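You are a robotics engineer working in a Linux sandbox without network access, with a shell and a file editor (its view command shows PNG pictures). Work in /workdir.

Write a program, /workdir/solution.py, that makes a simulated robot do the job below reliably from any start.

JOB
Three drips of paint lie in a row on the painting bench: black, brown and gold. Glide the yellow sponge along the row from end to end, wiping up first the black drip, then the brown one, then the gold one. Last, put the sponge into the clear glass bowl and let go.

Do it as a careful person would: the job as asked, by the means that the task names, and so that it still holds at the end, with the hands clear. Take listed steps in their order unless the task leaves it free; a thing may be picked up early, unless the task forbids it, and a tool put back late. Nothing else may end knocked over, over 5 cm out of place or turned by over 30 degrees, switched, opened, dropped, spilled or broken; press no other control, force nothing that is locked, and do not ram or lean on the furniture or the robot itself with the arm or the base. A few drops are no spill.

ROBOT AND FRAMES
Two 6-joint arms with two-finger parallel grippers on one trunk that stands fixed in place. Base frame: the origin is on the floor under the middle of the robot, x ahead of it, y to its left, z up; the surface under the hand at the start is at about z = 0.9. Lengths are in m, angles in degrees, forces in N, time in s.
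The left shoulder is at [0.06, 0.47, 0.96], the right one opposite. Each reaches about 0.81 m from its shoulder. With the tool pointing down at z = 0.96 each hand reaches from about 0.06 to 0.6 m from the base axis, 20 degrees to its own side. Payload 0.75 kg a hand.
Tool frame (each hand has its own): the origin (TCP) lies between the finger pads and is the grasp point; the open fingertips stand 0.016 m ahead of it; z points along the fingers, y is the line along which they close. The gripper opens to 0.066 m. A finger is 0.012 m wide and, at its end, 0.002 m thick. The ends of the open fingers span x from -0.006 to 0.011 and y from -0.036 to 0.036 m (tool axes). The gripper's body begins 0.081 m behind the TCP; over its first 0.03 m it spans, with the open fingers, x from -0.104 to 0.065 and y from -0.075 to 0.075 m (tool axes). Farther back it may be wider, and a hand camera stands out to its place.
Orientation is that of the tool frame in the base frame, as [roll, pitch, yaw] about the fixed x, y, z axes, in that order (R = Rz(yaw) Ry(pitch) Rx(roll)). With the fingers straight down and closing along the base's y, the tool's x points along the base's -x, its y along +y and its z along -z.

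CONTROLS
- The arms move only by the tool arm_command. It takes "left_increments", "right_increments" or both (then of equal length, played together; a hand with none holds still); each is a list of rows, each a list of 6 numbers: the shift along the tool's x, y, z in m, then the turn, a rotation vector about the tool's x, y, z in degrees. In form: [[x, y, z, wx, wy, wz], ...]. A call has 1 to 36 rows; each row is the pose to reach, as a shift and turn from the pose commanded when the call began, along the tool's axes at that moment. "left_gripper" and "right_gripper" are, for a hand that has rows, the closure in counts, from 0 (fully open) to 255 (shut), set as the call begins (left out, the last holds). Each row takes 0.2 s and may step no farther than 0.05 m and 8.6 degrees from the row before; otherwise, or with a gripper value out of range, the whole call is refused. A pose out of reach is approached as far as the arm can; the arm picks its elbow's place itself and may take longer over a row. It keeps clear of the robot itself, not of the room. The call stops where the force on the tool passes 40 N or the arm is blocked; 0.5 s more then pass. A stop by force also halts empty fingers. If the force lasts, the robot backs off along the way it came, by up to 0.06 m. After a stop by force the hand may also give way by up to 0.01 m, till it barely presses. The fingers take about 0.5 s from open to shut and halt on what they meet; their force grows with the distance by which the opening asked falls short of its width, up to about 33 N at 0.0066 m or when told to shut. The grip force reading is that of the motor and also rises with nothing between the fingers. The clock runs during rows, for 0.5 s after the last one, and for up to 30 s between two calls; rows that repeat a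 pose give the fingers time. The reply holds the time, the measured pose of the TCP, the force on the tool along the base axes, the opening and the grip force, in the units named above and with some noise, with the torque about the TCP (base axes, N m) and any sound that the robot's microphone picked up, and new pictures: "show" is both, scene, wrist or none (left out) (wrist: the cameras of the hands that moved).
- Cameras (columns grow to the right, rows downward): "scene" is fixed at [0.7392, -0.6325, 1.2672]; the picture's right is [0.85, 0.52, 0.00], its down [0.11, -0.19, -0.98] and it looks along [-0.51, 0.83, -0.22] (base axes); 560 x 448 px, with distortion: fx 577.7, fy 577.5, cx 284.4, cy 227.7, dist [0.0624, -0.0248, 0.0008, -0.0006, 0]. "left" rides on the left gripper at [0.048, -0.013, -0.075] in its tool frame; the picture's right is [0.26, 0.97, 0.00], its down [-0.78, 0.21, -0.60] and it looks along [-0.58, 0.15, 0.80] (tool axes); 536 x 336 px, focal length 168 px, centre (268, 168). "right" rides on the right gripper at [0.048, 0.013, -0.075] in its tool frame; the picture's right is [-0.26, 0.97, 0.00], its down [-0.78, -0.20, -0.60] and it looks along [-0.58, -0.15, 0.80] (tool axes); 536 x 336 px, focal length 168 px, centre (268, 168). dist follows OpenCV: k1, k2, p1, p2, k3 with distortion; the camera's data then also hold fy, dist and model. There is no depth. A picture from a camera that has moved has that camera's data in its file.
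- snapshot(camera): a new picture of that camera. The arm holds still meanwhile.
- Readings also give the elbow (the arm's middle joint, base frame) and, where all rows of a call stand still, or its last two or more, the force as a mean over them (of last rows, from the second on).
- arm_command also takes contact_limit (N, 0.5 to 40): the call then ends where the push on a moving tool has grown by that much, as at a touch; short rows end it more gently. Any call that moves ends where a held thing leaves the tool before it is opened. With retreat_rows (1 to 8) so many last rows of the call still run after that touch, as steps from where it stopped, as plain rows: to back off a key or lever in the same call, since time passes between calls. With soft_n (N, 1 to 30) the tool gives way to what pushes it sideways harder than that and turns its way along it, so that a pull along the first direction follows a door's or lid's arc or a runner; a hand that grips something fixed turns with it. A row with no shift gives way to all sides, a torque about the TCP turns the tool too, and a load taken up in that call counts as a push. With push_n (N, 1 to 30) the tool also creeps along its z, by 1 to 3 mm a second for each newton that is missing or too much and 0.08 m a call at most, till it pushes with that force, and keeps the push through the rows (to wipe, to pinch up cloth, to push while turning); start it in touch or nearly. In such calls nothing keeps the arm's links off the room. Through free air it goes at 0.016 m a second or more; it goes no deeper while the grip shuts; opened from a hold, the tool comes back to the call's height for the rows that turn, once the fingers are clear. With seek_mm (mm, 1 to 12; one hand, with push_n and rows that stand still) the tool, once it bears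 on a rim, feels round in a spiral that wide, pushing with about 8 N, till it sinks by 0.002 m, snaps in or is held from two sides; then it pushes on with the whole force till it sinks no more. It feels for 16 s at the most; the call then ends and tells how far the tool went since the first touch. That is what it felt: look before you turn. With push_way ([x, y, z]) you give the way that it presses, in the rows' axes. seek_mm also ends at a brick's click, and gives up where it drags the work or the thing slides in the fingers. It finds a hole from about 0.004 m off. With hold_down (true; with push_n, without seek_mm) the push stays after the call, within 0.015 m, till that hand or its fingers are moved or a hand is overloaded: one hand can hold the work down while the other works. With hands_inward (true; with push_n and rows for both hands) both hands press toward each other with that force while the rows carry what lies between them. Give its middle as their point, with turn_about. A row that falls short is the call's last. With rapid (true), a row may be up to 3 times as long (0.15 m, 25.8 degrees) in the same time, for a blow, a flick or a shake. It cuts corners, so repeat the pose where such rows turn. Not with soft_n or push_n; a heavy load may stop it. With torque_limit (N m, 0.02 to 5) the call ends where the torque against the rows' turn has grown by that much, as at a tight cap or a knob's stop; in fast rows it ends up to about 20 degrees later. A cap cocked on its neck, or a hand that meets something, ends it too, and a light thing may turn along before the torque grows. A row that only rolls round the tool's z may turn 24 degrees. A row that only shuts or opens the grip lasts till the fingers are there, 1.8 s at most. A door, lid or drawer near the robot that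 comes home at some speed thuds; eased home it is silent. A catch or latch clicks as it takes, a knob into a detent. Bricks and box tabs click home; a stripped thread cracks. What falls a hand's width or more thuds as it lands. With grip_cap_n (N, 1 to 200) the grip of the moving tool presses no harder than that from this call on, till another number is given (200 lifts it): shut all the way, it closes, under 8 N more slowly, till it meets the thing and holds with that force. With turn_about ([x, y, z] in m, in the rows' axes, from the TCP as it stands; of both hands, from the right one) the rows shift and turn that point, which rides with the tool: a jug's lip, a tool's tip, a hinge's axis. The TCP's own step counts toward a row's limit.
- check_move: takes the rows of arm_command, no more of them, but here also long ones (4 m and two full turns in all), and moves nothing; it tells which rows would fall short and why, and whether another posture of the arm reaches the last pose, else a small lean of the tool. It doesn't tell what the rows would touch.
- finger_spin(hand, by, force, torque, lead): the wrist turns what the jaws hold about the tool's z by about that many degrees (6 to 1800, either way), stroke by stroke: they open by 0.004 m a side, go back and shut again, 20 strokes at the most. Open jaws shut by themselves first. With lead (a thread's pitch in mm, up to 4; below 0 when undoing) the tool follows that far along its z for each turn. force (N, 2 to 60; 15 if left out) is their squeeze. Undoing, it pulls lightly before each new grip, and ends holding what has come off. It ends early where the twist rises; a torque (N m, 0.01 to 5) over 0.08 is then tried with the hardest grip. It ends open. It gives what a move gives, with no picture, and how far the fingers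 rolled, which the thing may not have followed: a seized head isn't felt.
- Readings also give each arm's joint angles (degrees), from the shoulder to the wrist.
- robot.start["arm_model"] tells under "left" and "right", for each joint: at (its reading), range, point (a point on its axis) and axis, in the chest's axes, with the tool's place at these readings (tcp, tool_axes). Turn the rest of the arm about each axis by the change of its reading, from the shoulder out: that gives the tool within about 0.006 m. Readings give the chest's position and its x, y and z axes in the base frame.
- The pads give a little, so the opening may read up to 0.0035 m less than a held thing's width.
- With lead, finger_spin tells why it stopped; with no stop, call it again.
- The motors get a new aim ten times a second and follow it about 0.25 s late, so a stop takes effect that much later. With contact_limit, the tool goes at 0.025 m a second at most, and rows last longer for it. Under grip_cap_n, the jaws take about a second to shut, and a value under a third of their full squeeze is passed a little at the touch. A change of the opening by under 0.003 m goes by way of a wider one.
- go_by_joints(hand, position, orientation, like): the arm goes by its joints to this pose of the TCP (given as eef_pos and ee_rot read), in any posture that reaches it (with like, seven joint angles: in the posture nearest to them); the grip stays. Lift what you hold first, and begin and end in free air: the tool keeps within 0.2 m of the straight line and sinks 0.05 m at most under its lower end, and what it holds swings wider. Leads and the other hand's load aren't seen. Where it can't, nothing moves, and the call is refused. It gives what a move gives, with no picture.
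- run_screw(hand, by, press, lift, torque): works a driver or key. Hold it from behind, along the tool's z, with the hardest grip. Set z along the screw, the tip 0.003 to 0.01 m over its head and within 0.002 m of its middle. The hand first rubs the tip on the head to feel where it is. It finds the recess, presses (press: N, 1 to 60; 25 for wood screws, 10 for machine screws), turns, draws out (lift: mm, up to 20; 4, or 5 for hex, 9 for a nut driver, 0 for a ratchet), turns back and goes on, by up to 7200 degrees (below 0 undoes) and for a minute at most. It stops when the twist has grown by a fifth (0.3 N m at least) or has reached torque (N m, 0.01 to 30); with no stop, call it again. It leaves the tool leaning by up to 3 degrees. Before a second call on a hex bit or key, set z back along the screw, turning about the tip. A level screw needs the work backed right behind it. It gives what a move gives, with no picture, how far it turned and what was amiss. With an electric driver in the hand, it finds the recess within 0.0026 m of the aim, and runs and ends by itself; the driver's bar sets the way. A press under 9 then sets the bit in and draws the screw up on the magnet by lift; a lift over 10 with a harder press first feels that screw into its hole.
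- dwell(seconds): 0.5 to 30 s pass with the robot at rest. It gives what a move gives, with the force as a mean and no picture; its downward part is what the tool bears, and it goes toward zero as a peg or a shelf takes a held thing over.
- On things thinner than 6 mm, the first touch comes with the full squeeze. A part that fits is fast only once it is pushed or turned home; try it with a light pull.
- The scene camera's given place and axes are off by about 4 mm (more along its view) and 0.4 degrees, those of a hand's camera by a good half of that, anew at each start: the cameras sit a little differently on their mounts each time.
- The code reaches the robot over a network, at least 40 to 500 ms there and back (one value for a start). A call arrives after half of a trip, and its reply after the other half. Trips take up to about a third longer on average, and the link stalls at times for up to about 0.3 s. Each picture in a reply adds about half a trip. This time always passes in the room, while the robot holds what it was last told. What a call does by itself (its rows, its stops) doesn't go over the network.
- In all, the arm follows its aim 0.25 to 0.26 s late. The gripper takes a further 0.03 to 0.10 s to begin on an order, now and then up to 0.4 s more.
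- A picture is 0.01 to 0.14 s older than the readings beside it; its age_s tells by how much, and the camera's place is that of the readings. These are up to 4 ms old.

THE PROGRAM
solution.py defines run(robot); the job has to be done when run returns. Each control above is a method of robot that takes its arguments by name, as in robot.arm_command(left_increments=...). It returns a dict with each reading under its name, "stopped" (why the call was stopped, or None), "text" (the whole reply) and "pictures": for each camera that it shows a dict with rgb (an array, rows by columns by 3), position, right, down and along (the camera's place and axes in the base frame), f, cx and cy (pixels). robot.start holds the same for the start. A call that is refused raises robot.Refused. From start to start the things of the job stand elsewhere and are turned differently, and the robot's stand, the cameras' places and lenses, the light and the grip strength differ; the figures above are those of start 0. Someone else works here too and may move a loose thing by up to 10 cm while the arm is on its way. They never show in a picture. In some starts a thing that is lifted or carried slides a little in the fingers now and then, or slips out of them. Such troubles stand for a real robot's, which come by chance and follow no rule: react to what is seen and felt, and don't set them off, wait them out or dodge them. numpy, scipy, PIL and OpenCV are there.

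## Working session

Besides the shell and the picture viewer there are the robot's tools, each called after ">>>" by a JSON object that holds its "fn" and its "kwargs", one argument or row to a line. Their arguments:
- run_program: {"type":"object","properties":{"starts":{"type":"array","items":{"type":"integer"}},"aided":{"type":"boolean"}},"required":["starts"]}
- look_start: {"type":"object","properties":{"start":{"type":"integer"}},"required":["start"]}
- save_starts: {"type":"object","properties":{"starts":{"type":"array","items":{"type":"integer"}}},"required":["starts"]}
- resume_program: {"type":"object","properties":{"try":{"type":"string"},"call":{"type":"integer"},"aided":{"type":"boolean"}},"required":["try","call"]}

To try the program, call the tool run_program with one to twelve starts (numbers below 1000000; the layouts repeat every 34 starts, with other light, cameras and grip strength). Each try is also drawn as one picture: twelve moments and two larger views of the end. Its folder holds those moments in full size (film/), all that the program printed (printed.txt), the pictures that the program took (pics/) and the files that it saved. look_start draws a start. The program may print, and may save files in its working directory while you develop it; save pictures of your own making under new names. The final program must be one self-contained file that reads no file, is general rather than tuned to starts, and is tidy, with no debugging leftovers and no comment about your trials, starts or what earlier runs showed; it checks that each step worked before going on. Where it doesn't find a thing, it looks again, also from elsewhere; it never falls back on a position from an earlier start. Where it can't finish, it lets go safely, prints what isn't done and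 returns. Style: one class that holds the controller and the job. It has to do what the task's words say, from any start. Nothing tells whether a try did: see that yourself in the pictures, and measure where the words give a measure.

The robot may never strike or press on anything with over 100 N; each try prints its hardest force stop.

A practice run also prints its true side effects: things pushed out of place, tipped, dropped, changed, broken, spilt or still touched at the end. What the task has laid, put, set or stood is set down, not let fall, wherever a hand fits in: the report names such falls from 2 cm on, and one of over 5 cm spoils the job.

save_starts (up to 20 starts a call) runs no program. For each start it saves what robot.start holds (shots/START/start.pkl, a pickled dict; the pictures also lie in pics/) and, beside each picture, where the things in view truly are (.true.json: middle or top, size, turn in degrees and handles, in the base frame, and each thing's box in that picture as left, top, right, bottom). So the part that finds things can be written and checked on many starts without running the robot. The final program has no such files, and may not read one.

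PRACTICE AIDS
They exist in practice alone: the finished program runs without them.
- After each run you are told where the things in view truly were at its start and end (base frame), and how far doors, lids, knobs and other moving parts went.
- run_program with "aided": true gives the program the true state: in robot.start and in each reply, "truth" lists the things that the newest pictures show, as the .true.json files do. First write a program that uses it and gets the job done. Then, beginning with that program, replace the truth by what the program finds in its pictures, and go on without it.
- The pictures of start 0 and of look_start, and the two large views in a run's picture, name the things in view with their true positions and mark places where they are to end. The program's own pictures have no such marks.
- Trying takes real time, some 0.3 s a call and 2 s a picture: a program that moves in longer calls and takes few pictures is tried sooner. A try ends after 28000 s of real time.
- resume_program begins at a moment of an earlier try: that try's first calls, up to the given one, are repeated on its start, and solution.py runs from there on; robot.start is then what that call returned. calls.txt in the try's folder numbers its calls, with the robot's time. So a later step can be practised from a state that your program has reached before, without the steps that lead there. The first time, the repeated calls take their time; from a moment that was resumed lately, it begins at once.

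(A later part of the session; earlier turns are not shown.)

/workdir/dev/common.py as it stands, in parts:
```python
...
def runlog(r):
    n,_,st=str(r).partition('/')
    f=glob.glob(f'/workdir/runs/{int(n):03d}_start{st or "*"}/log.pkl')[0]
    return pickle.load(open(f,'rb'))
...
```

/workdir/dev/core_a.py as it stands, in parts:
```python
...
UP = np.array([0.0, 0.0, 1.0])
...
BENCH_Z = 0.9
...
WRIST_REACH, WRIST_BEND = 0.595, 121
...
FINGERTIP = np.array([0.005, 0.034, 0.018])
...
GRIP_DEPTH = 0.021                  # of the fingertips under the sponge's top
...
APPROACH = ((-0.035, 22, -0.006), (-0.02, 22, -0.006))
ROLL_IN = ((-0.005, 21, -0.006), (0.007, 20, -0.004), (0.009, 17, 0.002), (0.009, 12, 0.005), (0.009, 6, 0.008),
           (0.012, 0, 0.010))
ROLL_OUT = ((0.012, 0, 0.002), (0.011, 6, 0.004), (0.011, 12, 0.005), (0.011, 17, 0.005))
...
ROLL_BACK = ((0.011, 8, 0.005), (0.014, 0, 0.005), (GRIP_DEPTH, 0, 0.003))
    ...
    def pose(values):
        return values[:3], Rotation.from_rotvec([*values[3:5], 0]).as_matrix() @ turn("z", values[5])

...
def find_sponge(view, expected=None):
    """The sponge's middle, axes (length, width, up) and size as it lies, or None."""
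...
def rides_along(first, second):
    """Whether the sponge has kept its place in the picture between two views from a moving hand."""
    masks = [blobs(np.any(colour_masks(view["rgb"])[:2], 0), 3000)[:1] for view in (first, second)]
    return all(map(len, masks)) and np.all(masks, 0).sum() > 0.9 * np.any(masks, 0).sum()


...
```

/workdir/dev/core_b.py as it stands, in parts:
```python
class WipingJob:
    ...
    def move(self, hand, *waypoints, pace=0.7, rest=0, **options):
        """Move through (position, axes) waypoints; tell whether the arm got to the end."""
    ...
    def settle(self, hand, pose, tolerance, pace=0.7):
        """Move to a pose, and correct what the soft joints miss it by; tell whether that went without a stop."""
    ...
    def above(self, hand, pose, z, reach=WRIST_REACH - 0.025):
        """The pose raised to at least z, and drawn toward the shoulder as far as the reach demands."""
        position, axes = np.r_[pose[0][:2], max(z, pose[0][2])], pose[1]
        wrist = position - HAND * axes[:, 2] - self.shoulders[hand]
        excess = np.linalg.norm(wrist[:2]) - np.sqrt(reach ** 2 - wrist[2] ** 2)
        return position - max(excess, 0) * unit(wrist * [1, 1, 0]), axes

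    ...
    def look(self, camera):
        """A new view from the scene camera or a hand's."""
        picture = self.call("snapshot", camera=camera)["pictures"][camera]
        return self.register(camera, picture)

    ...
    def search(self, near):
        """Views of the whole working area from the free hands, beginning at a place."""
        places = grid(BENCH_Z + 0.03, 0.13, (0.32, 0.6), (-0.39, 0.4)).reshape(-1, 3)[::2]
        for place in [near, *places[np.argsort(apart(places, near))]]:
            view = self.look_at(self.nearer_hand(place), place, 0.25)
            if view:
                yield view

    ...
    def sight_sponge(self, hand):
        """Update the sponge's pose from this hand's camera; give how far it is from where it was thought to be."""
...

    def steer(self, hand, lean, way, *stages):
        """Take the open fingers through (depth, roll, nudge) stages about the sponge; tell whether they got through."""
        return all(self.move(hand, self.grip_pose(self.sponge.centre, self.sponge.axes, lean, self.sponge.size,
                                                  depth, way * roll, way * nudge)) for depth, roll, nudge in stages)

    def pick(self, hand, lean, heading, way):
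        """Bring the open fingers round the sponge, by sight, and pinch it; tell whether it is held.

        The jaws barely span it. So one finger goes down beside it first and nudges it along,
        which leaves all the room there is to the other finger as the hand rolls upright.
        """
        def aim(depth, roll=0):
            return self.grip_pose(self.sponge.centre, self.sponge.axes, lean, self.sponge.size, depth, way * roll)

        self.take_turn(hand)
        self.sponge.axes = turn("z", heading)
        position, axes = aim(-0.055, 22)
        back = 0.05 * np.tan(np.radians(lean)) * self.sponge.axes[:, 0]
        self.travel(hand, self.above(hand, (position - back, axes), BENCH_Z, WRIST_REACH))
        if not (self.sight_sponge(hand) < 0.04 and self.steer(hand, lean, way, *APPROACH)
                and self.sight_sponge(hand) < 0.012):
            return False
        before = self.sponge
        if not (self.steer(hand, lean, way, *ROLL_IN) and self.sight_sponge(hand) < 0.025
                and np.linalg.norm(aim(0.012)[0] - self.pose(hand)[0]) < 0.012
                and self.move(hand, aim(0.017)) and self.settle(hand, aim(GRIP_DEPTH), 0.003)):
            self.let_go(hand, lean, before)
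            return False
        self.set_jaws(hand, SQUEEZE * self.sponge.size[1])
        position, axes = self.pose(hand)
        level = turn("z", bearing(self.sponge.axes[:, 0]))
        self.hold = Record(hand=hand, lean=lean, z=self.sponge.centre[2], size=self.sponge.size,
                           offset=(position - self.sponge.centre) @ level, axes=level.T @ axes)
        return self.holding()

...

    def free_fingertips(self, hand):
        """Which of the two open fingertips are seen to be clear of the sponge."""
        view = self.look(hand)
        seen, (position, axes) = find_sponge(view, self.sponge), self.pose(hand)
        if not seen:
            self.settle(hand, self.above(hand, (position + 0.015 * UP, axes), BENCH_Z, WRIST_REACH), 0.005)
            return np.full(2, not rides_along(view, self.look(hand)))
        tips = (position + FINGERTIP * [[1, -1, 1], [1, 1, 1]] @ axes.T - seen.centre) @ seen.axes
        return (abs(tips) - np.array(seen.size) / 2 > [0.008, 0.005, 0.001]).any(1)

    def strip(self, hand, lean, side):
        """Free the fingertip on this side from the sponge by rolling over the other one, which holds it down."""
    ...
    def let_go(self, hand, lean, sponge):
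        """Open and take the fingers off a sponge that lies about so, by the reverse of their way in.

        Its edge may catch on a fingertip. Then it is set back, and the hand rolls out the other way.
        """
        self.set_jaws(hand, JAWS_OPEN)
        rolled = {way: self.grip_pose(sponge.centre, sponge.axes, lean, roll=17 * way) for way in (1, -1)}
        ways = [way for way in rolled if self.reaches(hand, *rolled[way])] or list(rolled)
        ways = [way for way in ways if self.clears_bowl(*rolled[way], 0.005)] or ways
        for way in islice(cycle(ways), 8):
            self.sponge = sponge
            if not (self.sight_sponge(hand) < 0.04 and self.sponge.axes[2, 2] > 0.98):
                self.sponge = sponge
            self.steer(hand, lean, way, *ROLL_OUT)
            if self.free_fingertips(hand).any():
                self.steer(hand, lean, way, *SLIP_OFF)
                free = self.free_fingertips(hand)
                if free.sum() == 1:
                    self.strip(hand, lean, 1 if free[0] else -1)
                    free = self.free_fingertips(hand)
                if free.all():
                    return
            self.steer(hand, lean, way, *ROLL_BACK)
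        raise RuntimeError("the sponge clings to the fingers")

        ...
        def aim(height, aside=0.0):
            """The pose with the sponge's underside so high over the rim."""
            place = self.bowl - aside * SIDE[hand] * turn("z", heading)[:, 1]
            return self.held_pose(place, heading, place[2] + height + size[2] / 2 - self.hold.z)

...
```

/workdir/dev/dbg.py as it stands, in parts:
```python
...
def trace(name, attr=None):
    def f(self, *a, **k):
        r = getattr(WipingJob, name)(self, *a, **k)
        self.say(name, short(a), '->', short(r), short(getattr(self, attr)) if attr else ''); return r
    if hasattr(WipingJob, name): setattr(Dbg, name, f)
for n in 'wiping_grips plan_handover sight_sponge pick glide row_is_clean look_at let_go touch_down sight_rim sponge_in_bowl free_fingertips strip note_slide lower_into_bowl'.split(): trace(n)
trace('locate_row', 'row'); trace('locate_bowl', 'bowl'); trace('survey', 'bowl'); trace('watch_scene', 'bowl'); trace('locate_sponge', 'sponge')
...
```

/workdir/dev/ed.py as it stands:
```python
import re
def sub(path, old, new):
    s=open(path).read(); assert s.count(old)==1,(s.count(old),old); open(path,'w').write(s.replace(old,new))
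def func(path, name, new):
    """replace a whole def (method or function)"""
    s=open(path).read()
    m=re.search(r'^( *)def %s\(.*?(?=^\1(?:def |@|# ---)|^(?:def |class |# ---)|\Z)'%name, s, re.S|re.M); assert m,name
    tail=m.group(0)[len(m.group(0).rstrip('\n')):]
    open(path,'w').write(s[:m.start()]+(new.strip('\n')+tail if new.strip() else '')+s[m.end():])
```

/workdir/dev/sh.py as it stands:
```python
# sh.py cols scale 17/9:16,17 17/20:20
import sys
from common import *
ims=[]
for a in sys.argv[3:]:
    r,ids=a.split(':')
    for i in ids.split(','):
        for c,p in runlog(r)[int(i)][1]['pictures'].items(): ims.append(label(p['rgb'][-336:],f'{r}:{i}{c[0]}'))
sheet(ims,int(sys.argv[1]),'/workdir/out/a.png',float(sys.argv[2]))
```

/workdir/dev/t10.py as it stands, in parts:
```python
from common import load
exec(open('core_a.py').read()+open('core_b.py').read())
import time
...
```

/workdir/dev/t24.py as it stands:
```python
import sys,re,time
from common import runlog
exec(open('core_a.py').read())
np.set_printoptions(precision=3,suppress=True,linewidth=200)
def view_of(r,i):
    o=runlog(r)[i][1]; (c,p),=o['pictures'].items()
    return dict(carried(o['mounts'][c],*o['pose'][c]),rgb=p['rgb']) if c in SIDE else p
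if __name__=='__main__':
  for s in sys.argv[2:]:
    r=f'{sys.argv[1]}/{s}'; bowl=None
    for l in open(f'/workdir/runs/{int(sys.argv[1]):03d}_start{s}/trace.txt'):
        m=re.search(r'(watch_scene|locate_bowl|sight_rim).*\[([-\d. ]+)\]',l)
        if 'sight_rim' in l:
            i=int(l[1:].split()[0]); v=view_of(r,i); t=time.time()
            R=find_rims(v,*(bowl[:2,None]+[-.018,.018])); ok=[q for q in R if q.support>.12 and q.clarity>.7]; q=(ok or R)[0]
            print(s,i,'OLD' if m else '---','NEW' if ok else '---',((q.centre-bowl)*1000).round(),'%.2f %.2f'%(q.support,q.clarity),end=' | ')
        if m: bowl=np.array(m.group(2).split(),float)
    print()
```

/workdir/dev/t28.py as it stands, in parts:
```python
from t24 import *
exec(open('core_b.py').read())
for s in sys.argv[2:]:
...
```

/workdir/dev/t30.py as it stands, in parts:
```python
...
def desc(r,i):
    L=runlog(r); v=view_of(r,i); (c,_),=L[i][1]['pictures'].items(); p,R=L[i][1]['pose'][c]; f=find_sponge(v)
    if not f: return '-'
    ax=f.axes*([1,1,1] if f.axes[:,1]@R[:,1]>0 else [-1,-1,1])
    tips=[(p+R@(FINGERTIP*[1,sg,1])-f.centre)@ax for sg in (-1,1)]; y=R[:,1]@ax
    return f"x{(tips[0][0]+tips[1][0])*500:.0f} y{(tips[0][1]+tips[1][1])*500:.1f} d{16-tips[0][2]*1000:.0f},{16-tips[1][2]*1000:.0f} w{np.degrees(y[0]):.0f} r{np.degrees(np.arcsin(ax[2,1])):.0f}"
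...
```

```bash
cd /workdir/dev && cat > t32.py <<'EOF'
from t30 import *
for a in sys.argv[1:]:
    r,ids=a.split(':'); lo,hi=map(int,ids.split('-')); L=runlog(r); print(a)
    for i in range(lo,hi+1):
        n,o=L[i]
        tr=[t for t in o.get('truth',[]) if t['name']=='sponge']
        if n=='snapshot':
            (c,_),=o['pictures'].items()
            if c!='scene':
                f=find_sponge(view_of(r,i)); print(' ',i,'pic',desc(r,i), f and f.centre, tr and tr[0]['centre'], tr and tr[0].get('size'))
        elif n=='arm_command':
            h='left' if 'left_increments' in o['args'] else 'right'
            print(' ',i,(o.get('miss',np.zeros(3))*1000).round(1),o[h+'_eef_pos'],o[h+'_ee_rot'])
EOF
python3 t32.py 24/1:9-22 24/26:39-53
```

```text
24/1:9-22
  9 pic x-2 y-6.7 d-85,-57 w8 r2 [0.331 0.242 0.915] [0.339, 0.24, 0.916] None
  10 [-0.1 -1.6 -1.5] [0.3296, 0.2582, 0.9936] [-160.3, -5.2, -133.2]
  11 [-0.4  0.9  0. ] [0.328, 0.2601, 0.9802] [-159.6, -5.0, -133.0]
  12 pic x-4 y11.9 d-46,-20 w0 r3 [0.335 0.245 0.914] [0.339, 0.24, 0.916] None
  13 [-0.9  0.5 -0. ] [0.3314, 0.2601, 0.9644] [-161.7, -4.7, -132.3]
  14 [ 1.  -0.2  0.3] [0.334, 0.2574, 0.9522] [-162.8, -4.1, -133.0]
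  15 [ 0.6 -0.3  0.4] [0.3388, 0.2521, 0.9486] [-165.1, -4.5, -132.8]
  16 [ 0.3 -0.3  0.8] [0.3421, 0.2484, 0.9463] [-170.5, -4.7, -132.6]
  17 [-0.6 -0.2  0.2] [0.3449, 0.2448, 0.9423] [-176.7, -4.4, -132.6]
  18 [ 1.2 -0.3 -0.4] [0.3491, 0.2417, 0.9351] [177.5, -4.6, -132.8]
  19 pic x-0 y-0.7 d17,17 w-1 r3 [0.344 0.238 0.919] [0.344, 0.233, 0.916] None
  20 [-0.4 -0.6 -0.8] [0.348, 0.2411, 0.9347] [177.0, -2.2, -133.6]
  21 [-0.2 -0.4 -0.2] [0.3479, 0.2413, 0.9313] [177.4, -2.0, -133.6]
  22 [0. 0. 0.] [0.3478, 0.2414, 0.9311] [177.4, -2.0, -133.6]
24/26:39-53
  39 pic x-20 y-6.1 d-61,-84 w-1 r3 [0.548 0.286 0.916] [0.547, 0.278, 0.916] None
  40 [-0.4 -0.   0.5] [0.5412, 0.2678, 0.9965] [154.2, 16.4, 149.4]
  41 [ 0.5 -0.8 -0.2] [0.542, 0.2679, 0.9809] [154.1, 16.3, 149.3]
  42 pic x-0 y-7.4 d-18,-44 w0 r3 [0.548 0.284 0.918] [0.547, 0.278, 0.916] None
  43 [ 0.4 -0.4 -0.1] [0.5425, 0.2676, 0.9673] [154.8, 16.4, 149.8]
  44 [-0.5 -0.5 -0.6] [0.5424, 0.2705, 0.9545] [156.4, 16.6, 150.6]
  45 [-0.6  0.1 -5.1] [0.5451, 0.2782, 0.947] [159.4, 16.2, 151.0]
  46 [ 0.5  0.7 -1.7] [0.5481, 0.2839, 0.9481] [164.2, 17.7, 152.6]
  47 [-2.4  0.5 -3.1] [0.5472, 0.2889, 0.9438] [171.0, 17.1, 155.5]
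  48 [ 2.7 -1.5  3.9] [0.5538, 0.2911, 0.9446] [177.6, 18.9, 157.1]
  49 pic x2 y1.4 d5,3 w1 r1 [0.553 0.291 0.914] [0.553, 0.289, 0.917] None
  50 [0.5 0.1 6.3] [0.5522, 0.2912, 0.9376] [179.2, 18.9, 159.0]
  51 [ 0.1 -0.  -0.3] [0.5517, 0.2912, 0.927] [179.3, 18.1, 158.6]
  52 [0. 0. 0.] [0.5516, 0.2911, 0.9267] [179.4, 18.1, 158.7]
```

```bash
cd /workdir/dev && python3 t32.py 24/26:118-133 22/2:89-104; python3 sh.py 3 0.9 24/26:121,128,140 22/2:92,99 24/26:49
```

```text
24/26:118-133
  118 pic x-1 y-4.0 d-47,-72 w-0 r2 [0.569 0.31  0.919] [0.57, 0.305, 0.916] None
  119 [ 2.  -0.2 -0.2] [0.5712, 0.291, 0.9982] [156.6, -2.0, 157.9]
  120 [  0.5  -0.2 -10.4] [0.5694, 0.2916, 0.973] [156.1, -2.9, 157.5]
  121 pic x-1 y-7.7 d-10,-35 w0 r2 [0.57  0.309 0.919] [0.57, 0.305, 0.916] None
  122 [-1.1 -1.3  1.7] [0.5688, 0.29, 0.9695] [157.0, -2.0, 157.2]
  123 [0.  1.3 0.1] [0.5706, 0.2954, 0.9556] [158.1, -1.8, 157.4]
  124 [-0.9 -0.5 -0.2] [0.5725, 0.3007, 0.9521] [161.4, -2.1, 157.1]
  125 [ 1.2 -0.2 -0.1] [0.5766, 0.3059, 0.9499] [166.2, -1.6, 157.1]
  126 [ 0.2 -0.3  5.3] [0.5776, 0.3109, 0.9523] [172.3, -1.7, 157.6]
  127 [ 0.5 -1.   3.8] [0.5793, 0.3143, 0.9445] [177.9, -1.3, 157.4]
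  128 pic x0 y2.6 d6,6 w1 r2 [0.573 0.315 0.916] [0.574, 0.312, 0.916] None
  129 [-0.5  0.3  1.2] [0.5779, 0.3127, 0.9342] [178.3, -2.1, 158.8]
  130 [-1.1 -1.5 -1.1] [0.5772, 0.3111, 0.9279] [178.1, -2.8, 158.6]
  131 [0. 0. 0.] [0.5773, 0.3113, 0.9258] [177.8, -3.0, 158.8]
  133 [0.2 0.9 0. ] [0.5777, 0.3121, 0.9459] [177.7, -3.1, 158.8]
22/2:89-104
  89 pic x-30 y-5.2 d-89,-61 w1 r2 [0.503 0.379 0.92 ] [0.5, 0.37, 0.916] None
  90 [-0.6 -1.7 -0.2] [0.4947, 0.3901, 1.0005] [-155.6, 35.0, -177.4]
  91 [ 1.3 -0.4  0.3] [0.4973, 0.3919, 0.986] [-156.0, 35.2, -177.4]
  92 pic x4 y9.8 d-48,-22 w0 r3 [0.5   0.378 0.918] [0.5, 0.37, 0.916] None
  93 [0.4 1.5 0.4] [0.4942, 0.393, 0.9687] [-157.5, 35.1, -177.8]
  94 [-0.2  0.3 -0.2] [0.4938, 0.3898, 0.9556] [-158.6, 35.5, -178.4]
  95 [-0.2  0.8 -1. ] [0.4926, 0.3832, 0.951] [-161.9, 35.8, 179.7]
  96 [ 0.3  0.5 -2.4] [0.4922, 0.3778, 0.9469] [-168.6, 36.2, 175.8]
  97 [ 0.  -0.8 -0.2] [0.4911, 0.3714, 0.9456] [-176.4, 37.7, 171.5]
  98 [-0.1 -1.4  4.7] [0.4906, 0.3671, 0.9439] [177.0, 38.0, 167.9]
  99 pic x-1 y5.0 d14,17 w-3 r5 [0.497 0.362 0.926] [0.5, 0.369, 0.917] None
  100 [-0.8  0.4 -1.4] [0.4895, 0.3622, 0.9403] [173.8, 37.3, 163.2]
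  101 [ 1.3 -1.   1.6] [0.4919, 0.3611, 0.9394] [173.4, 37.7, 163.0]
  102 [0. 0. 0.] [0.4925, 0.3602, 0.9401] [173.8, 38.1, 163.6]
```

View /workdir/out/a.png

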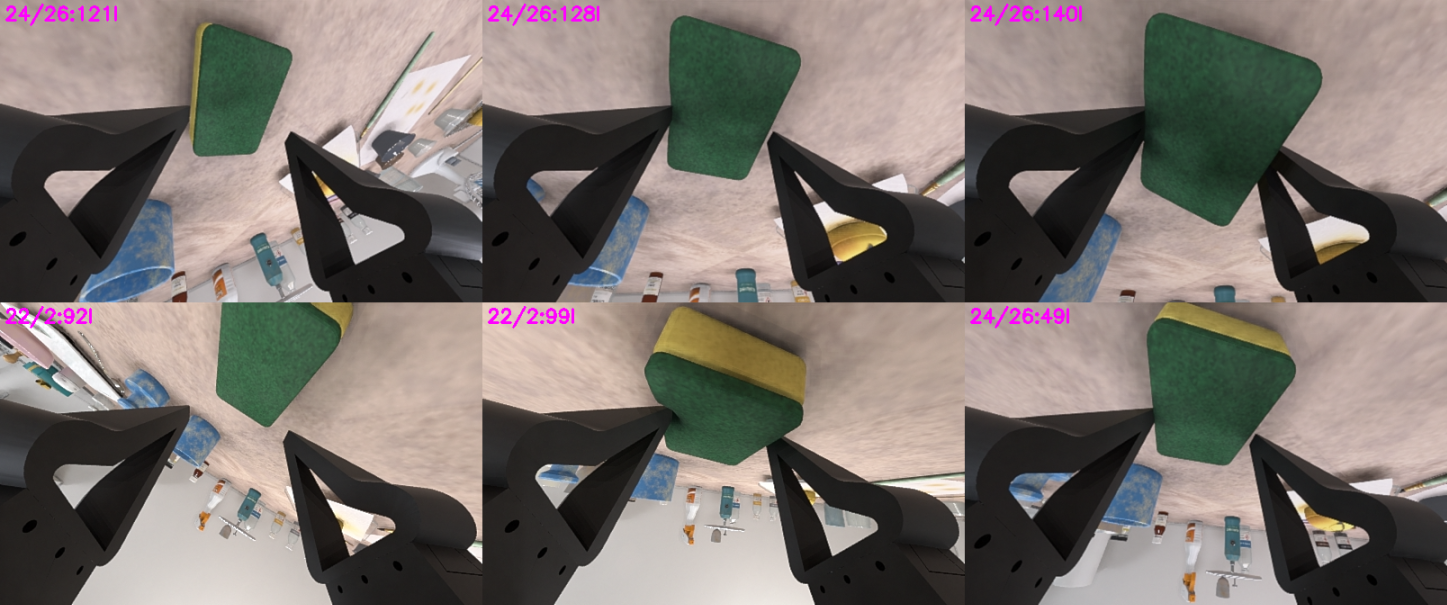

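```bash
cd /workdir/dev && cat > t33.py <<'EOF'
from t30 import *
import glob
for f in sorted(glob.glob('/workdir/runs/024_*/trace.txt')):
    m=re.search(r'(\d+)_start(\d+)',f); r=f'{int(m.group(1))}/{m.group(2)}'
    T=open(f).read().split('\n')
    ev=[(int(l[1:].split()[0]),l) for l in T if 'sight_sponge' in l or '] pick' in l]
    print(r,' | '.join(desc(r,ev[k+1][0]) for k,(i,l) in enumerate(ev[:-1]) if '] pick' in l and 'True' in l)[:170])
for i in (140,145,149): print(desc('24/26',i))
EOF
python3 t33.py
```

```text
24/1 x-0 y-0.2 d16,16 w0 r3 | x-1 y-0.2 d18,18 w1 r1 | x-1 y0.1 d14,14 w-0 r-3 | x-1 y-0.4 d13,14 w-0 r2 | x-0 y-0.2 d19,19 w0 r1 | x-1 y-0.2 d12,12 w1 r-3 | x-1 y-0.2 d15,15 
24/2 x-1 y0.4 d15,15 w-1 r-2 | x-0 y-0.2 d19,19 w-0 r-3 | x-1 y-0.4 d16,17 w0 r-2 | x-0 y-0.0 d14,14 w0 r-2 | x1 y-0.1 d17,18 w-1 r-2 | x-2 y0.2 d16,16 w0 r-2 | x1 y-0.7 d11,1
24/26 x-1 y-0.3 d12,16 w2 r2 | x-0 y0.4 d14,16 w-0 r2 | x-0 y-0.1 d11,14 w-1 r2 | x-2 y-7.2 d20,45 w-0 r23
24/3 x1 y0.8 d14,14 w1 r1 | x1 y0.8 d14,13 w-0 r2 | x-1 y0.7 d11,11 w-1 r4 | x0 y0.8 d14,14 w0 r1 | x1 y0.9 d15,15 w0 r2 | x-1 y0.3 d15,14 w-0 r3 | x-0 y0.8 d14,14 w1 r1 | x1 
24/35 x-1 y-0.6 d13,13 w-0 r3 | x-2 y-0.5 d14,14 w-1 r1 | x-2 y-0.7 d13,13 w0 r-2 | x-1 y-0.6 d15,15 w0 r3 | x-1 y-0.3 d16,16 w-0 r1 | x-2 y-0.4 d14,14 w-0 r-2 | x-0 y-0.3 d18,
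24/37 x1 y0.8 d14,14 w0 r1 | x2 y0.5 d13,13 w1 r2 | x-1 y0.6 d14,13 w-1 r3 | x0 y0.6 d16,16 w0 r0 | x1 y0.6 d14,14 w-0 r2 | x-1 y-0.0 d14,14 w-1 r4 | x1 y0.5 d16,15 w0 r1 | x-1
x-2 y-7.2 d20,45 w-0 r23
x-1 y-5.8 d21,44 w-1 r37
-
```

```bash
cd /workdir/dev && cp core_a.py core_a.v3 && cp core_b.py core_b.v3 && cat > /tmp/p.py <<'EOF'
from ed import *
A,B='core_a.py','core_b.py'
sub(A,'''ROLL_IN = ((-0.005, 21, -0.006), (0.007, 20, -0.004), (0.009, 17, 0.002), (0.009, 12, 0.005), (0.009, 6, 0.008),
           (0.012, 0, 0.010))''','''ROLL_IN = ((-0.005, 21, -0.006), (0.008, 20, -0.004), (0.011, 17, 0.002), (0.011, 12, 0.005), (0.011, 6, 0.008),
           (0.013, 0, 0.010))''')
func(B,'strip','')
func(B,'free_fingertips','''
    def free_fingertips(self, hand):
        """Which of the two open fingertips are seen to be clear of the sponge."""
        view = self.look(hand)
        seen, (position, axes) = find_sponge(view, self.sponge), self.pose(hand)
        if not seen:
            self.settle(hand, self.above(hand, (position + 0.015 * UP, axes), BENCH_Z, WRIST_REACH), 0.005)
            return np.full(2, not rides_along(view, self.look(hand)))
        tips, half = self.fingertips(hand, seen), np.array(seen.size) / 2
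        return (tips[:, 2] > half[2] + 0.001) | (abs(tips.mean(0)) > half + 0.005)[:2].any()
''')
sub(B,'''    def steer(self, hand, lean, way, *stages):''','''    def fingertips(self, hand, sponge):
        """The two open fingertips in the sponge's axes, from its middle."""
        position, axes = self.pose(hand)
        return (position + FINGERTIP * [[1, -1, 1], [1, 1, 1]] @ axes.T - sponge.centre) @ sponge.axes

    def astride(self, hand):
        """Whether the sponge is seen to lie square between the open fingers, with neither on top of it."""
        if self.sight_sponge(hand) > 0.025:
            return False
        along, across, up = self.fingertips(hand, self.sponge).T
        return abs(along.mean()) < 0.012 and abs(across).min() > self.sponge.size[1] / 2 - 0.0006 and np.ptp(up) < 0.01

    def steer(self, hand, lean, way, *stages):''')
sub(B,'''        if not (self.steer(hand, lean, way, *ROLL_IN) and self.sight_sponge(hand) < 0.025
                and np.linalg.norm(aim(0.012)[0] - self.pose(hand)[0]) < 0.012
                and self.move(hand, aim(0.017)) and self.settle(hand, aim(GRIP_DEPTH), 0.003)):''','''        if not (self.steer(hand, lean, way, *ROLL_IN) and self.astride(hand) and self.move(hand, aim(0.017))
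                and self.settle(hand, aim(GRIP_DEPTH), 0.003) and self.astride(hand)):''')
sub(B,'''                free = self.free_fingertips(hand)
                if free.sum() == 1:
                    self.strip(hand, lean, 1 if free[0] else -1)
                    free = self.free_fingertips(hand)
                if free.all():
                    return
            self.steer(hand, lean, way, *ROLL_BACK)
''','''                if self.free_fingertips(hand).all():
                    return
            self.steer(hand, lean, way, *ROLL_BACK)
        self.busy_hands.remove(hand)    # it stays where it is, so as not to carry the sponge off
''')
sub('dbg.py','free_fingertips strip','free_fingertips astride')
EOF
python3 -c "exec(open('/tmp/p.py').read())" && grep -n "self.hold = Record" -B6 -A4 core_b.py
```

```text
431-                and self.settle(hand, aim(GRIP_DEPTH), 0.003) and self.astride(hand)):
432-            self.let_go(hand, lean, before)
433-            return False
434-        self.set_jaws(hand, SQUEEZE * self.sponge.size[1])
435-        position, axes = self.pose(hand)
436-        level = turn("z", bearing(self.sponge.axes[:, 0]))
437:        self.hold = Record(hand=hand, lean=lean, z=self.sponge.centre[2], size=self.sponge.size,
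438-                           offset=(position - self.sponge.centre) @ level, axes=level.T @ axes)
439-        return self.holding()
440-
441-    def held_pose(self, place, heading, lift=0.0):
```

```bash
cd /workdir/dev && cat core_a.py core_b.py dbg.py > ../solution.py && python3 -m py_compile ../solution.py
```

```text
(no output)
```

>>> {"fn": "run_program", "kwargs": {
  "starts": [10,11,12,13,14,15,16,17,18,19],
  "aided": true
}}

```text
start 10: the program ran to its end; ended at 96 s after 94 calls; force stops 0; side effects: none; picture: runs/025_start10/film.png
truly, at the start (base frame, m): sponge middle [0.375, 0.096, 0.916]; glass test bowl middle [0.487, -0.303, 0.94], turned -101.0 degrees; kitchen scale tare button middle [0.614, -0.225, 0.919], slid to -0.0 (shut 0.0, open 0.002); mint green paintbrush middle [0.637, 0.605, 0.904], turned -12.0 degrees
truly, at the end (base frame, m): sponge middle [0.386, 0.092, 0.933]; glass test bowl middle [0.487, -0.303, 0.94], turned -101.0 degrees; blue mould plunger middle [0.64, 0.105, 0.932], turned -90.0 degrees; teaspoon middle [0.655, -0.035, 0.907], turned -6.0 degrees; blue mould sleeve middle [0.7, 0.21, 0.937], turned -90.0 degrees; kitchen scale tare button middle [0.614, -0.225, 0.919], slid to -0.0 (shut 0.0, open 0.002); kitchen scale middle [0.7, -0.17, 0.909], turned -90.0 degrees; steel mixing bowl middle [0.81, 0.06, 0.941], turned -90.0 degrees
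truly, parts that move: kitchen scale tare button slides from 0 (shut) to 2 (open) mm: -0 at the start, -0 to -0 on the way, -0 at the end
Not done: wiping up the drips and putting the sponge into the bowl (the sponge clings to the fingers).

start 11: the program ran to its end; ended at 287 s after 343 calls; force stops 0; side effects: none; picture: runs/025_start11/film.png
truly, at the start (base frame, m): sponge middle [0.361, 0.352, 0.916]; glass test bowl middle [0.36, -0.165, 0.94], turned -126.0 degrees; blue mould plunger middle [0.59, 0.205, 0.932], turned -90.0 degrees; shower steamer middle [0.63, -0.5, 0.921], turned -90.0 degrees; shower steamer middle [0.63, -0.425, 0.921], turned -90.0 degrees; blue mould sleeve middle [0.65, 0.31, 0.937], turned -90.0 degrees; teaspoon middle [0.605, 0.065, 0.907], turned -6.0 degrees
truly, at the end (base frame, m): sponge middle [0.319, -0.014, 0.916]; glass test bowl middle [0.36, -0.165, 0.94], turned -126.0 degrees; shower steamer middle [0.63, -0.5, 0.921], turned -90.0 degrees; shower steamer middle [0.63, -0.425, 0.921], turned -90.0 degrees
truly, parts that move: kitchen scale tare button slides from 0 (shut) to 2 (open) mm: -0 at the start, -0 to -0 on the way, -0 at the end
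Not done: putting the sponge into the bowl (the sponge could not be gripped).

start 12: the program ran to its end; ended at 123 s after 107 calls; force stops 0; side effects: none; picture: runs/025_start12/film.png
truly, at the start (base frame, m): sponge middle [0.478, 0.314, 0.916]; glass test bowl middle [0.322, -0.305, 0.94], turned -6.0 degrees; blue mould plunger middle [0.59, 0.105, 0.932], turned -90.0 degrees; kitchen scale tare button middle [0.564, -0.225, 0.919], slid to -0.0 (shut 0.0, open 0.002)
truly, at the end (base frame, m): sponge middle [0.327, -0.307, 0.941]; glass test bowl middle [0.327, -0.307, 0.94], turned -10.0 degrees; mint green paintbrush middle [0.587, 0.605, 0.904], turned -12.0 degrees; shower steamer middle [0.63, -0.525, 0.921], turned -90.0 degrees; shower steamer middle [0.63, -0.6, 0.921], turned -90.0 degrees; kitchen scale tare button middle [0.564, -0.225, 0.919], slid to -0.0 (shut 0.0, open 0.002); pink weighing bowl middle [0.65, -0.355, 0.926], turned -90.0 degrees
truly, parts that move: kitchen scale tare button slides from 0 (shut) to 2 (open) mm: -0 at the start, -0 to -0 on the way, -0 at the end; turntable plate turns from 0 (shut) to 360 (open) degrees: 0 at the start, 0 to 0 on the way, 0 at the end; dial turns from 0 (shut) to 355 (open) degrees: 0 at the start, 0 to 0 on the way, 0 at the end

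start 13: the program ran to its end; ended at 122 s after 119 calls; force stops 0; side effects: none; picture: runs/025_start13/film.png
truly, at the start (base frame, m): sponge middle [0.373, 0.339, 0.916]; glass test bowl middle [0.313, -0.235, 0.94], turned 97.0 degrees; blue mould plunger middle [0.59, 0.155, 0.932], turned -90.0 degrees; kitchen scale tare button middle [0.564, -0.175, 0.919], slid to -0.0 (shut 0.0, open 0.002); blue mould sleeve middle [0.65, 0.26, 0.937], turned -90.0 degrees
truly, at the end (base frame, m): sponge middle [0.315, -0.237, 0.941]; glass test bowl middle [0.314, -0.236, 0.94], turned 96.0 degrees; shower steamer middle [0.63, -0.475, 0.921], turned -90.0 degrees; shower steamer middle [0.63, -0.55, 0.921], turned -90.0 degrees
truly, parts that move: kitchen scale tare button slides from 0 (shut) to 2 (open) mm: -0 at the start, -0 to -0 on the way, -0 at the end; dial turns from 0 (shut) to 355 (open) degrees: 0 at the start, 0 to 0 on the way, 0 at the end

start 14: the program ran to its end; ended at 175 s after 123 calls; force stops 0; side effects: none; picture: runs/025_start14/film.png
truly, at the start (base frame, m): sponge middle [0.321, 0.199, 0.916]; glass test bowl middle [0.388, -0.218, 0.94], turned 15.0 degrees; kitchen scale tare button middle [0.564, -0.175, 0.919], slid to -0.0 (shut 0.0, open 0.002); blue mould plunger middle [0.59, 0.155, 0.932], turned -90.0 degrees; teaspoon middle [0.605, 0.015, 0.907], turned -6.0 degrees
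truly, at the end (base frame, m): sponge middle [0.393, -0.22, 0.941]; glass test bowl middle [0.393, -0.22, 0.94], turned 12.0 degrees; shower steamer middle [0.63, -0.475, 0.921], turned -90.0 degrees; shower steamer middle [0.63, -0.55, 0.921], turned -90.0 degrees
truly, parts that move: kitchen scale tare button slides from 0 (shut) to 2 (open) mm: -0 at the start, -0 to -0 on the way, -0 at the end; dial turns from 0 (shut) to 355 (open) degrees: 0 at the start, 0 to 0 on the way, 0 at the end

start 15: the program ran to its end; ended at 153 s after 158 calls; force stops 0; side effects: none; picture: runs/025_start15/film.png
truly, at the start (base frame, m): sponge middle [0.372, 0.213, 0.916]; glass test bowl middle [0.435, -0.377, 0.94], turned -111.0 degrees; mint green paintbrush middle [0.637, 0.555, 0.904], turned -12.0 degrees
truly, at the end (base frame, m): sponge middle [0.437, -0.379, 0.941]; glass test bowl middle [0.436, -0.379, 0.94], turned -112.0 degrees; mint green paintbrush middle [0.637, 0.555, 0.904], turned -12.0 degrees; kitchen scale tare button middle [0.614, -0.275, 0.919], slid to -0.0 (shut 0.0, open 0.002)
truly, parts that move: kitchen scale tare button slides from 0 (shut) to 2 (open) mm: -0 at the start, -0 to -0 on the way, -0 at the end; dial turns from 0 (shut) to 355 (open) degrees: 0 at the start, 0 to 0 on the way, 0 at the end

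start 16: the program ran to its end; ended at 181 s after 148 calls; force stops 0; side effects: none; picture: runs/025_start16/film.png
truly, at the start (base frame, m): sponge middle [0.481, 0.275, 0.916]; glass test bowl middle [0.426, -0.284, 0.94], turned -93.0 degrees; blue mould plunger middle [0.64, 0.155, 0.932], turned -90.0 degrees; kitchen scale tare button middle [0.614, -0.175, 0.919], slid to -0.0 (shut 0.0, open 0.002)
truly, at the end (base frame, m): sponge middle [0.426, -0.277, 0.94]; glass test bowl middle [0.427, -0.277, 0.94], turned -88.0 degrees
truly, parts that move: kitchen scale tare button slides from 0 (shut) to 2 (open) mm: -0 at the start, -0 to -0 on the way, -0 at the end; turntable plate turns from 0 (shut) to 360 (open) degrees: 0 at the start, 0 to 0 on the way, 0 at the end; dial turns from 0 (shut) to 355 (open) degrees: 0 at the start, 0 to 0 on the way, 0 at the end

start 17: the program ran to its end; ended at 194 s after 184 calls; force stops 2, the hardest at 40 N; side effects: none; picture: runs/025_start17/film.png
truly, at the start (base frame, m): sponge middle [0.454, 0.348, 0.916]; glass test bowl middle [0.412, -0.284, 0.94], turned 170.0 degrees; kitchen scale tare button middle [0.614, -0.175, 0.919], slid to -0.0 (shut 0.0, open 0.002); blue mould plunger middle [0.64, 0.155, 0.932], turned -90.0 degrees
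truly, at the end (base frame, m): sponge middle [0.411, -0.283, 0.94]; glass test bowl middle [0.412, -0.284, 0.94], turned 170.0 degrees
truly, parts that move: kitchen scale tare button slides from 0 (shut) to 2 (open) mm: -0 at the start, -0 to -0 on the way, -0 at the end; turntable plate turns from 0 (shut) to 360 (open) degrees: 0 at the start, 0 to 0 on the way, 0 at the end; dial turns from 0 (shut) to 355 (open) degrees: 0 at the start, 0 to 0 on the way, 0 at the end

start 18: the program ran to its end; ended at 221 s after 218 calls; force stops 0; side effects: sponge is still touched; picture: runs/025_start18/film.png
truly, at the start (base frame, m): sponge middle [0.345, 0.217, 0.916]; glass test bowl middle [0.361, -0.349, 0.94], turned 76.0 degrees; mint green paintbrush middle [0.587, 0.505, 0.904], turned -12.0 degrees; teaspoon middle [0.605, -0.135, 0.907], turned -6.0 degrees; blue mould plunger middle [0.59, 0.005, 0.932], turned -90.0 degrees; kitchen scale middle [0.65, -0.27, 0.909], turned -90.0 degrees
truly, at the end (base frame, m): sponge middle [0.358, -0.351, 0.944]; glass test bowl middle [0.365, -0.347, 0.94], turned 75.0 degrees; kitchen scale tare button middle [0.564, -0.325, 0.919], slid to -0.0 (shut 0.0, open 0.002); kitchen scale middle [0.65, -0.27, 0.909], turned -90.0 degrees; pink weighing bowl middle [0.65, -0.455, 0.926], turned -90.0 degrees; teaspoon middle [0.605, -0.135, 0.907], turned -6.0 degrees; shower steamer middle [0.63, -0.625, 0.921], turned -90.0 degrees; mint green paintbrush middle [0.587, 0.505, 0.904], turned -12.0 degrees; dial middle [0.765, -0.45, 0.948], turned to 0.0 degrees (shut 0.0, open 355.0); kitchen timer middle [0.765, -0.45, 0.917], turned -80.0 degrees; blue mould plunger middle [0.59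, 0.005, 0.932], turned -90.0 degrees; shower steamer middle [0.63, -0.7, 0.921], turned -90.0 degrees
truly, parts that move: turntable plate turns from 0 (shut) to 360 (open) degrees: 0 at the start, 0 to 0 on the way, 0 at the end; kitchen scale tare button slides from 0 (shut) to 2 (open) mm: -0 at the start, -0 to -0 on the way, -0 at the end; dial turns from 0 (shut) to 355 (open) degrees: 0 at the start, 0 to 0 on the way, 0 at the end
Not done: putting the sponge into the bowl (the sponge clings to the fingers).

start 19: the program ran to its end; ended at 152 s after 137 calls; force stops 0; side effects: none; picture: runs/025_start19/film.png
truly, at the start (base frame, m): sponge middle [0.372, 0.267, 0.916]; glass test bowl middle [0.481, -0.347, 0.94], turned 96.0 degrees; blue mould plunger middle [0.64, 0.105, 0.932], turned -90.0 degrees; kitchen scale tare button middle [0.614, -0.225, 0.919], slid to -0.0 (shut 0.0, open 0.002)
truly, at the end (base frame, m): sponge middle [0.482, -0.348, 0.942]; glass test bowl middle [0.482, -0.348, 0.94], turned 96.0 degrees
truly, parts that move: kitchen scale tare button slides from 0 (shut) to 2 (open) mm: -0 at the start, -0 to -0 on the way, -0 at the end; turntable plate turns from 0 (shut) to 360 (open) degrees: 0 at the start, 0 to 0 on the way, 0 at the end; dial turns from 0 (shut) to 355 (open) degrees: 0 at the start, 0 to 0 on the way, 0 at the end
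```

```bash
cd /workdir/dev; ./tr 25 10 0 48 | cut -c1-140; ./tr 25 10 48 200 q | grep free_f | tr '\n' ' '
```

```text
0 locate_row () -> None [[0.496 0.089 0.9 ] [0.495 -0.006 0.9 ] [0.493 -0.097 0.9 ]]
0 survey () -> None [0.475 -0.317 0.979]
0 wiping_grips () -> ((left,50),(left,45),(right,50)) 
1 . r 11 [0.2781,-0.4701,1.1375] [179.1,-0.1,-179.7] F [11.1,-0.4,11.0] 0.0659 0.1 [0.375,0.096,0.916]
1 TRUE BOWL [0.487,-0.303,0.94]
2 . r 1 [0.2795,-0.4715,1.1402] [179.8,0.0,179.8] F [-9.1,-1.0,-12.2] 0.0659 0.0 [0.375,0.096,0.916]
3 . l 12 [0.3143,0.1189,1.0497] [149.8,40.2,127.6] F [-4.5,12.6,-3.2] 0.066 0.1 [0.375,0.096,0.916]
4 . l 2 [0.3189,0.1155,1.0163] [150.2,41.1,127.0] F [-0.2,-2.6,6.6] 0.066 0.0 [0.375,0.096,0.916]
5 SS 0.008 
6 . l 2 [0.3581,0.0863,0.998] [151.3,43.4,128.9] F [-6.9,12.8,-1.1] 0.066 0.0 [0.375,0.096,0.916]
7 . l 1 [0.3609,0.0835,0.985] [151.6,43.7,129.9] F [1.2,-2.6,6.2] 0.066 0.0 [0.375,0.096,0.916]
8 SS 0.001 
9 . l 1 [0.3568,0.0814,0.966] [153.0,43.4,130.2] F [0.8,-2.7,7.0] 0.066 0.0 [0.375,0.096,0.916]
10 . l 1 [0.3574,0.083,0.952] [154.1,44.1,130.5] F [-0.1,-2.5,5.6] 0.066 0.1 [0.375,0.096,0.916]
11 . l 1 [0.3623,0.0903,0.944] [157.9,44.1,133.6] F [6.2,-15.7,-3.5] 0.066 0.0 [0.376,0.097,0.917]
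12 . l 1 [0.366,0.0946,0.9454] [165.5,45.7,138.5] F [7.2,-15.5,-3.1] 0.066 0.1 [0.378,0.099,0.918]
13 . l 2 [0.3682,0.0981,0.9426] [174.0,46.6,144.4] F [7.3,-14.9,-2.7] 0.066 0.1 [0.379,0.1,0.918]
14 . l 2 [0.3696,0.1015,0.9388] [-176.8,47.1,151.1] F [6.5,-14.1,-1.9] 0.066 0.0 [0.379,0.101,0.919]
15 SS 0.010 
15 astride (left) -> True 
16 . l 2 [0.3698,0.1037,0.9349] [-167.9,45.2,158.6] F [7.8,-12.4,-1.9] 0.066 0.1 [0.38,0.103,0.922]
17 . l 1 [0.3697,0.1027,0.9323] [-166.2,45.5,160.4] F [2.2,-0.3,5.8] 0.066 0.1 [0.38,0.104,0.922]
18 . l 1 [0.3663,0.1017,0.9251] [-167.3,44.6,159.0] F [-3.8,9.4,0.9] 0.066 0.0 [0.386,0.112,0.935]
19 . l 1 [0.3683,0.1015,0.9265] [-167.7,44.8,159.1] F [-1.4,3.1,-2.9] 0.066 0.0 [0.386,0.112,0.935]
20 SS inf 
20 astride (left) -> False 
21 . l 1 [0.3689,0.1013,0.9273] [-167.5,44.9,159.3] F [-1.9,2.3,-3.5] 0.066 0.1 [0.386,0.112,0.935]
23 SS inf 
24 . l 2 [0.3665,0.096,0.9382] [-177.3,46.6,150.8] F [-0.8,6.0,-5.9] 0.066 0.1 [0.386,0.104,0.935]
25 . l 2 [0.3659,0.0947,0.9431] [174.2,46.9,144.8] F [-5.3,13.1,1.4] 0.066 0.1 [0.386,0.091,0.933]
26 . l 2 [0.3657,0.095,0.9454] [165.4,45.7,138.4] F [-5.6,13.2,-0.4] 0.066 0.0 [0.386,0.092,0.933]
27 . l 1 [0.3647,0.0926,0.9485] [157.9,44.3,133.4] F [-5.1,13.8,-0.3] 0.066 0.1 [0.386,0.092,0.933]
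28 free_fingertips (left) -> [False False] 
29 . l 2 [0.3653,0.0941,0.9395] [171.5,46.2,142.8] F [6.3,-14.6,-2.7] 0.066 0.0 [0.386,0.092,0.933]
30 . l 2 [0.367,0.0976,0.9362] [-177.5,46.7,150.6] F [7.0,-13.2,-3.2] 0.066 0.0 [0.386,0.092,0.933]
31 . l 1 [0.3666,0.0953,0.933] [-177.0,47.0,151.1] F [1.0,-1.6,5.5] 0.066 0.1 [0.386,0.092,0.933]
32 SS inf 
33 . l 1 [0.367,0.0961,0.9328] [-178.4,46.5,149.9] F [0.4,1.2,-8.3] 0.066 0.0 [0.386,0.092,0.933]
34 . l 1 [0.3672,0.0957,0.9423] [174.2,46.5,144.7] F [1.0,2.0,-8.7] 0.066 0.2 [0.386,0.092,0.933]
35 . l 2 [0.3647,0.0951,0.9495] [165.5,46.1,138.7] F [-5.0,12.8,0.4] 0.066 0.0 [0.386,0.092,0.933]
36 . l 1 [0.3652,0.0926,0.9479] [158.6,44.9,134.0] F [-6.2,13.3,-0.9] 0.066 0.0 [0.386,0.092,0.933]
37 free_fingertips (left) -> [False False] 
38 . l 2 [0.3651,0.0927,0.9397] [170.7,45.8,142.1] F [6.6,-15.0,-3.5] 0.066 0.1 [0.386,0.092,0.933]
39 . l 2 [0.3683,0.0977,0.9355] [-177.2,46.8,150.5] F [8.3,-14.2,-3.8] 0.066 0.2 [0.386,0.092,0.933]
40 . l 1 [0.3684,0.0971,0.9324] [-177.1,47.2,151.3] F [1.3,0.7,3.7] 0.066 0.0 [0.386,0.092,0.933]
41 SS inf 
42 . l 1 [0.365,0.095,0.9328] [-178.1,46.0,150.0] F [1.5,1.3,-8.5] 0.066 0.1 [0.386,0.092,0.933]
43 . l 1 [0.3671,0.0947,0.9441] [174.3,46.8,144.8] F [-0.4,2.6,-6.7] 0.066 0.1 [0.386,0.092,0.933]
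44 . l 2 [0.3659,0.0941,0.9474] [165.2,46.1,138.5] F [-6.0,13.9,0.0] 0.066 0.0 [0.386,0.092,0.933]
45 . l 1 [0.3639,0.0932,0.9473] [158.4,45.0,133.8] F [-4.9,14.0,0.3] 0.066 0.0 [0.386,0.092,0.933]
46 free_fingertips (left) -> [False False] 
47 . l 2 [0.3659,0.0945,0.9393] [170.9,45.7,142.3] F [8.0,-14.8,-4.0] 0.066 0.1 [0.386,0.092,0.933]
48 . l 2 [0.3683,0.0978,0.9356] [-177.0,46.9,150.9] F [7.9,-14.5,-3.7] 0.066 0.0 [0.386,0.092,0.933]
55 free_fingertips (left) -> [False False]  64 free_fingertips (left) -> [False False]  73 free_fingertips (left) -> [False False]  82 free_fingertips (left) -> [False False]  91 free_fingertips (left) -> [False False]  
```

```bash
cd /workdir/dev && python3 t32.py 25/10:8-20 | grep pic; ./tr 25 11 0 400 q | grep -v 'free_f\|SS\|miss' | tr '\n' ' ' | sed 's/astride//g; s/ -> / /g' | cut -c1-1800; python3 sh.py 3 0.9 25/10:8,15,20,28,32,91
```

```text
  8 pic x3 y-5.9 d-23,-49 w-1 r-2 [0.373 0.088 0.918] [0.375, 0.096, 0.916] None
  15 pic - None [0.379, 0.101, 0.918] None
  20 pic - None [0.386, 0.112, 0.935] None
0 locate_row () None [[0.449 0.187 0.9 ] [0.449 0.093 0.9 ] [0.447 0.001 0.9 ]] 0 survey () None [0.354 -0.177 0.979] 0 wiping_grips () ((left,30),(left,35),(left,40),(left,45)..)  1 TRUE BOWL [0.36,-0.165,0.94] 15  (left) True  18  (left) True  20 pick (left,30,29.744,-1) True  22 !! stopped in row 4 (left hand): the held thing left the tool; the commanded pose is now the measured one 30 !! stopped in row 1 (left hand): the held thing left the tool; the commanded pose is now the measured one 33 touch_down ([0.45 0.257 0.9 ],-53.047) True  34 !! stopped in row 3 (left hand): the held thing left the tool; the commanded pose is now the measured one 43 glide () True  43 plan_handover (((right,0),(right,10),(right,20))) ([0.325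 -0.025 0.9 ],-77.713)  50 touch_down ([0.325 -0.025 0.9 ],-77.713) True  64 let_go (left,30,{[0.325 -0.026 0.922] [0. 0. -77.8]}) None  68 row_is_clean () True  81  (right) False  91 !! ['right hand out of reach,approached as far as the arm can: row 1 (row 1: the arm is stretched; short by 0.008 m and 0.0 degrees)'] 123 let_go (right,0,{[0.328 -0.027 0.92 ] [1.4 -0.1 98.4] 0.127}) None  123 pick (right,0,99.816,-1) False  137  (right) False  148 !! ['right hand out of reach,approached as far as the arm can: row 1 (row 1: the arm is stretched; short by 0.013 m and 0.0 degrees)'] 162 let_go (right,0,{[0.321 -0.028 0.92 ] [1.5 -0. 99.9] 0.135}) None  162 pick (right,0,100.306,-1) False  176  (right) False  187 !! ['right hand out of reach,approached as far as the arm can: row 1 (row 1: the arm is stretched; short by 0.014 m and 0.0 degrees)'] 209 !! ['right hand out of reach,approached as far as the arm can: row 1 (row 1: the arm is stretched; short by 0.007 m and 0.0 degrees)'] 210 let_go (right,0,{[0.32 -0.028 0.92 ] [1.6 0. 100.2] 0.137}) None  210 p
```

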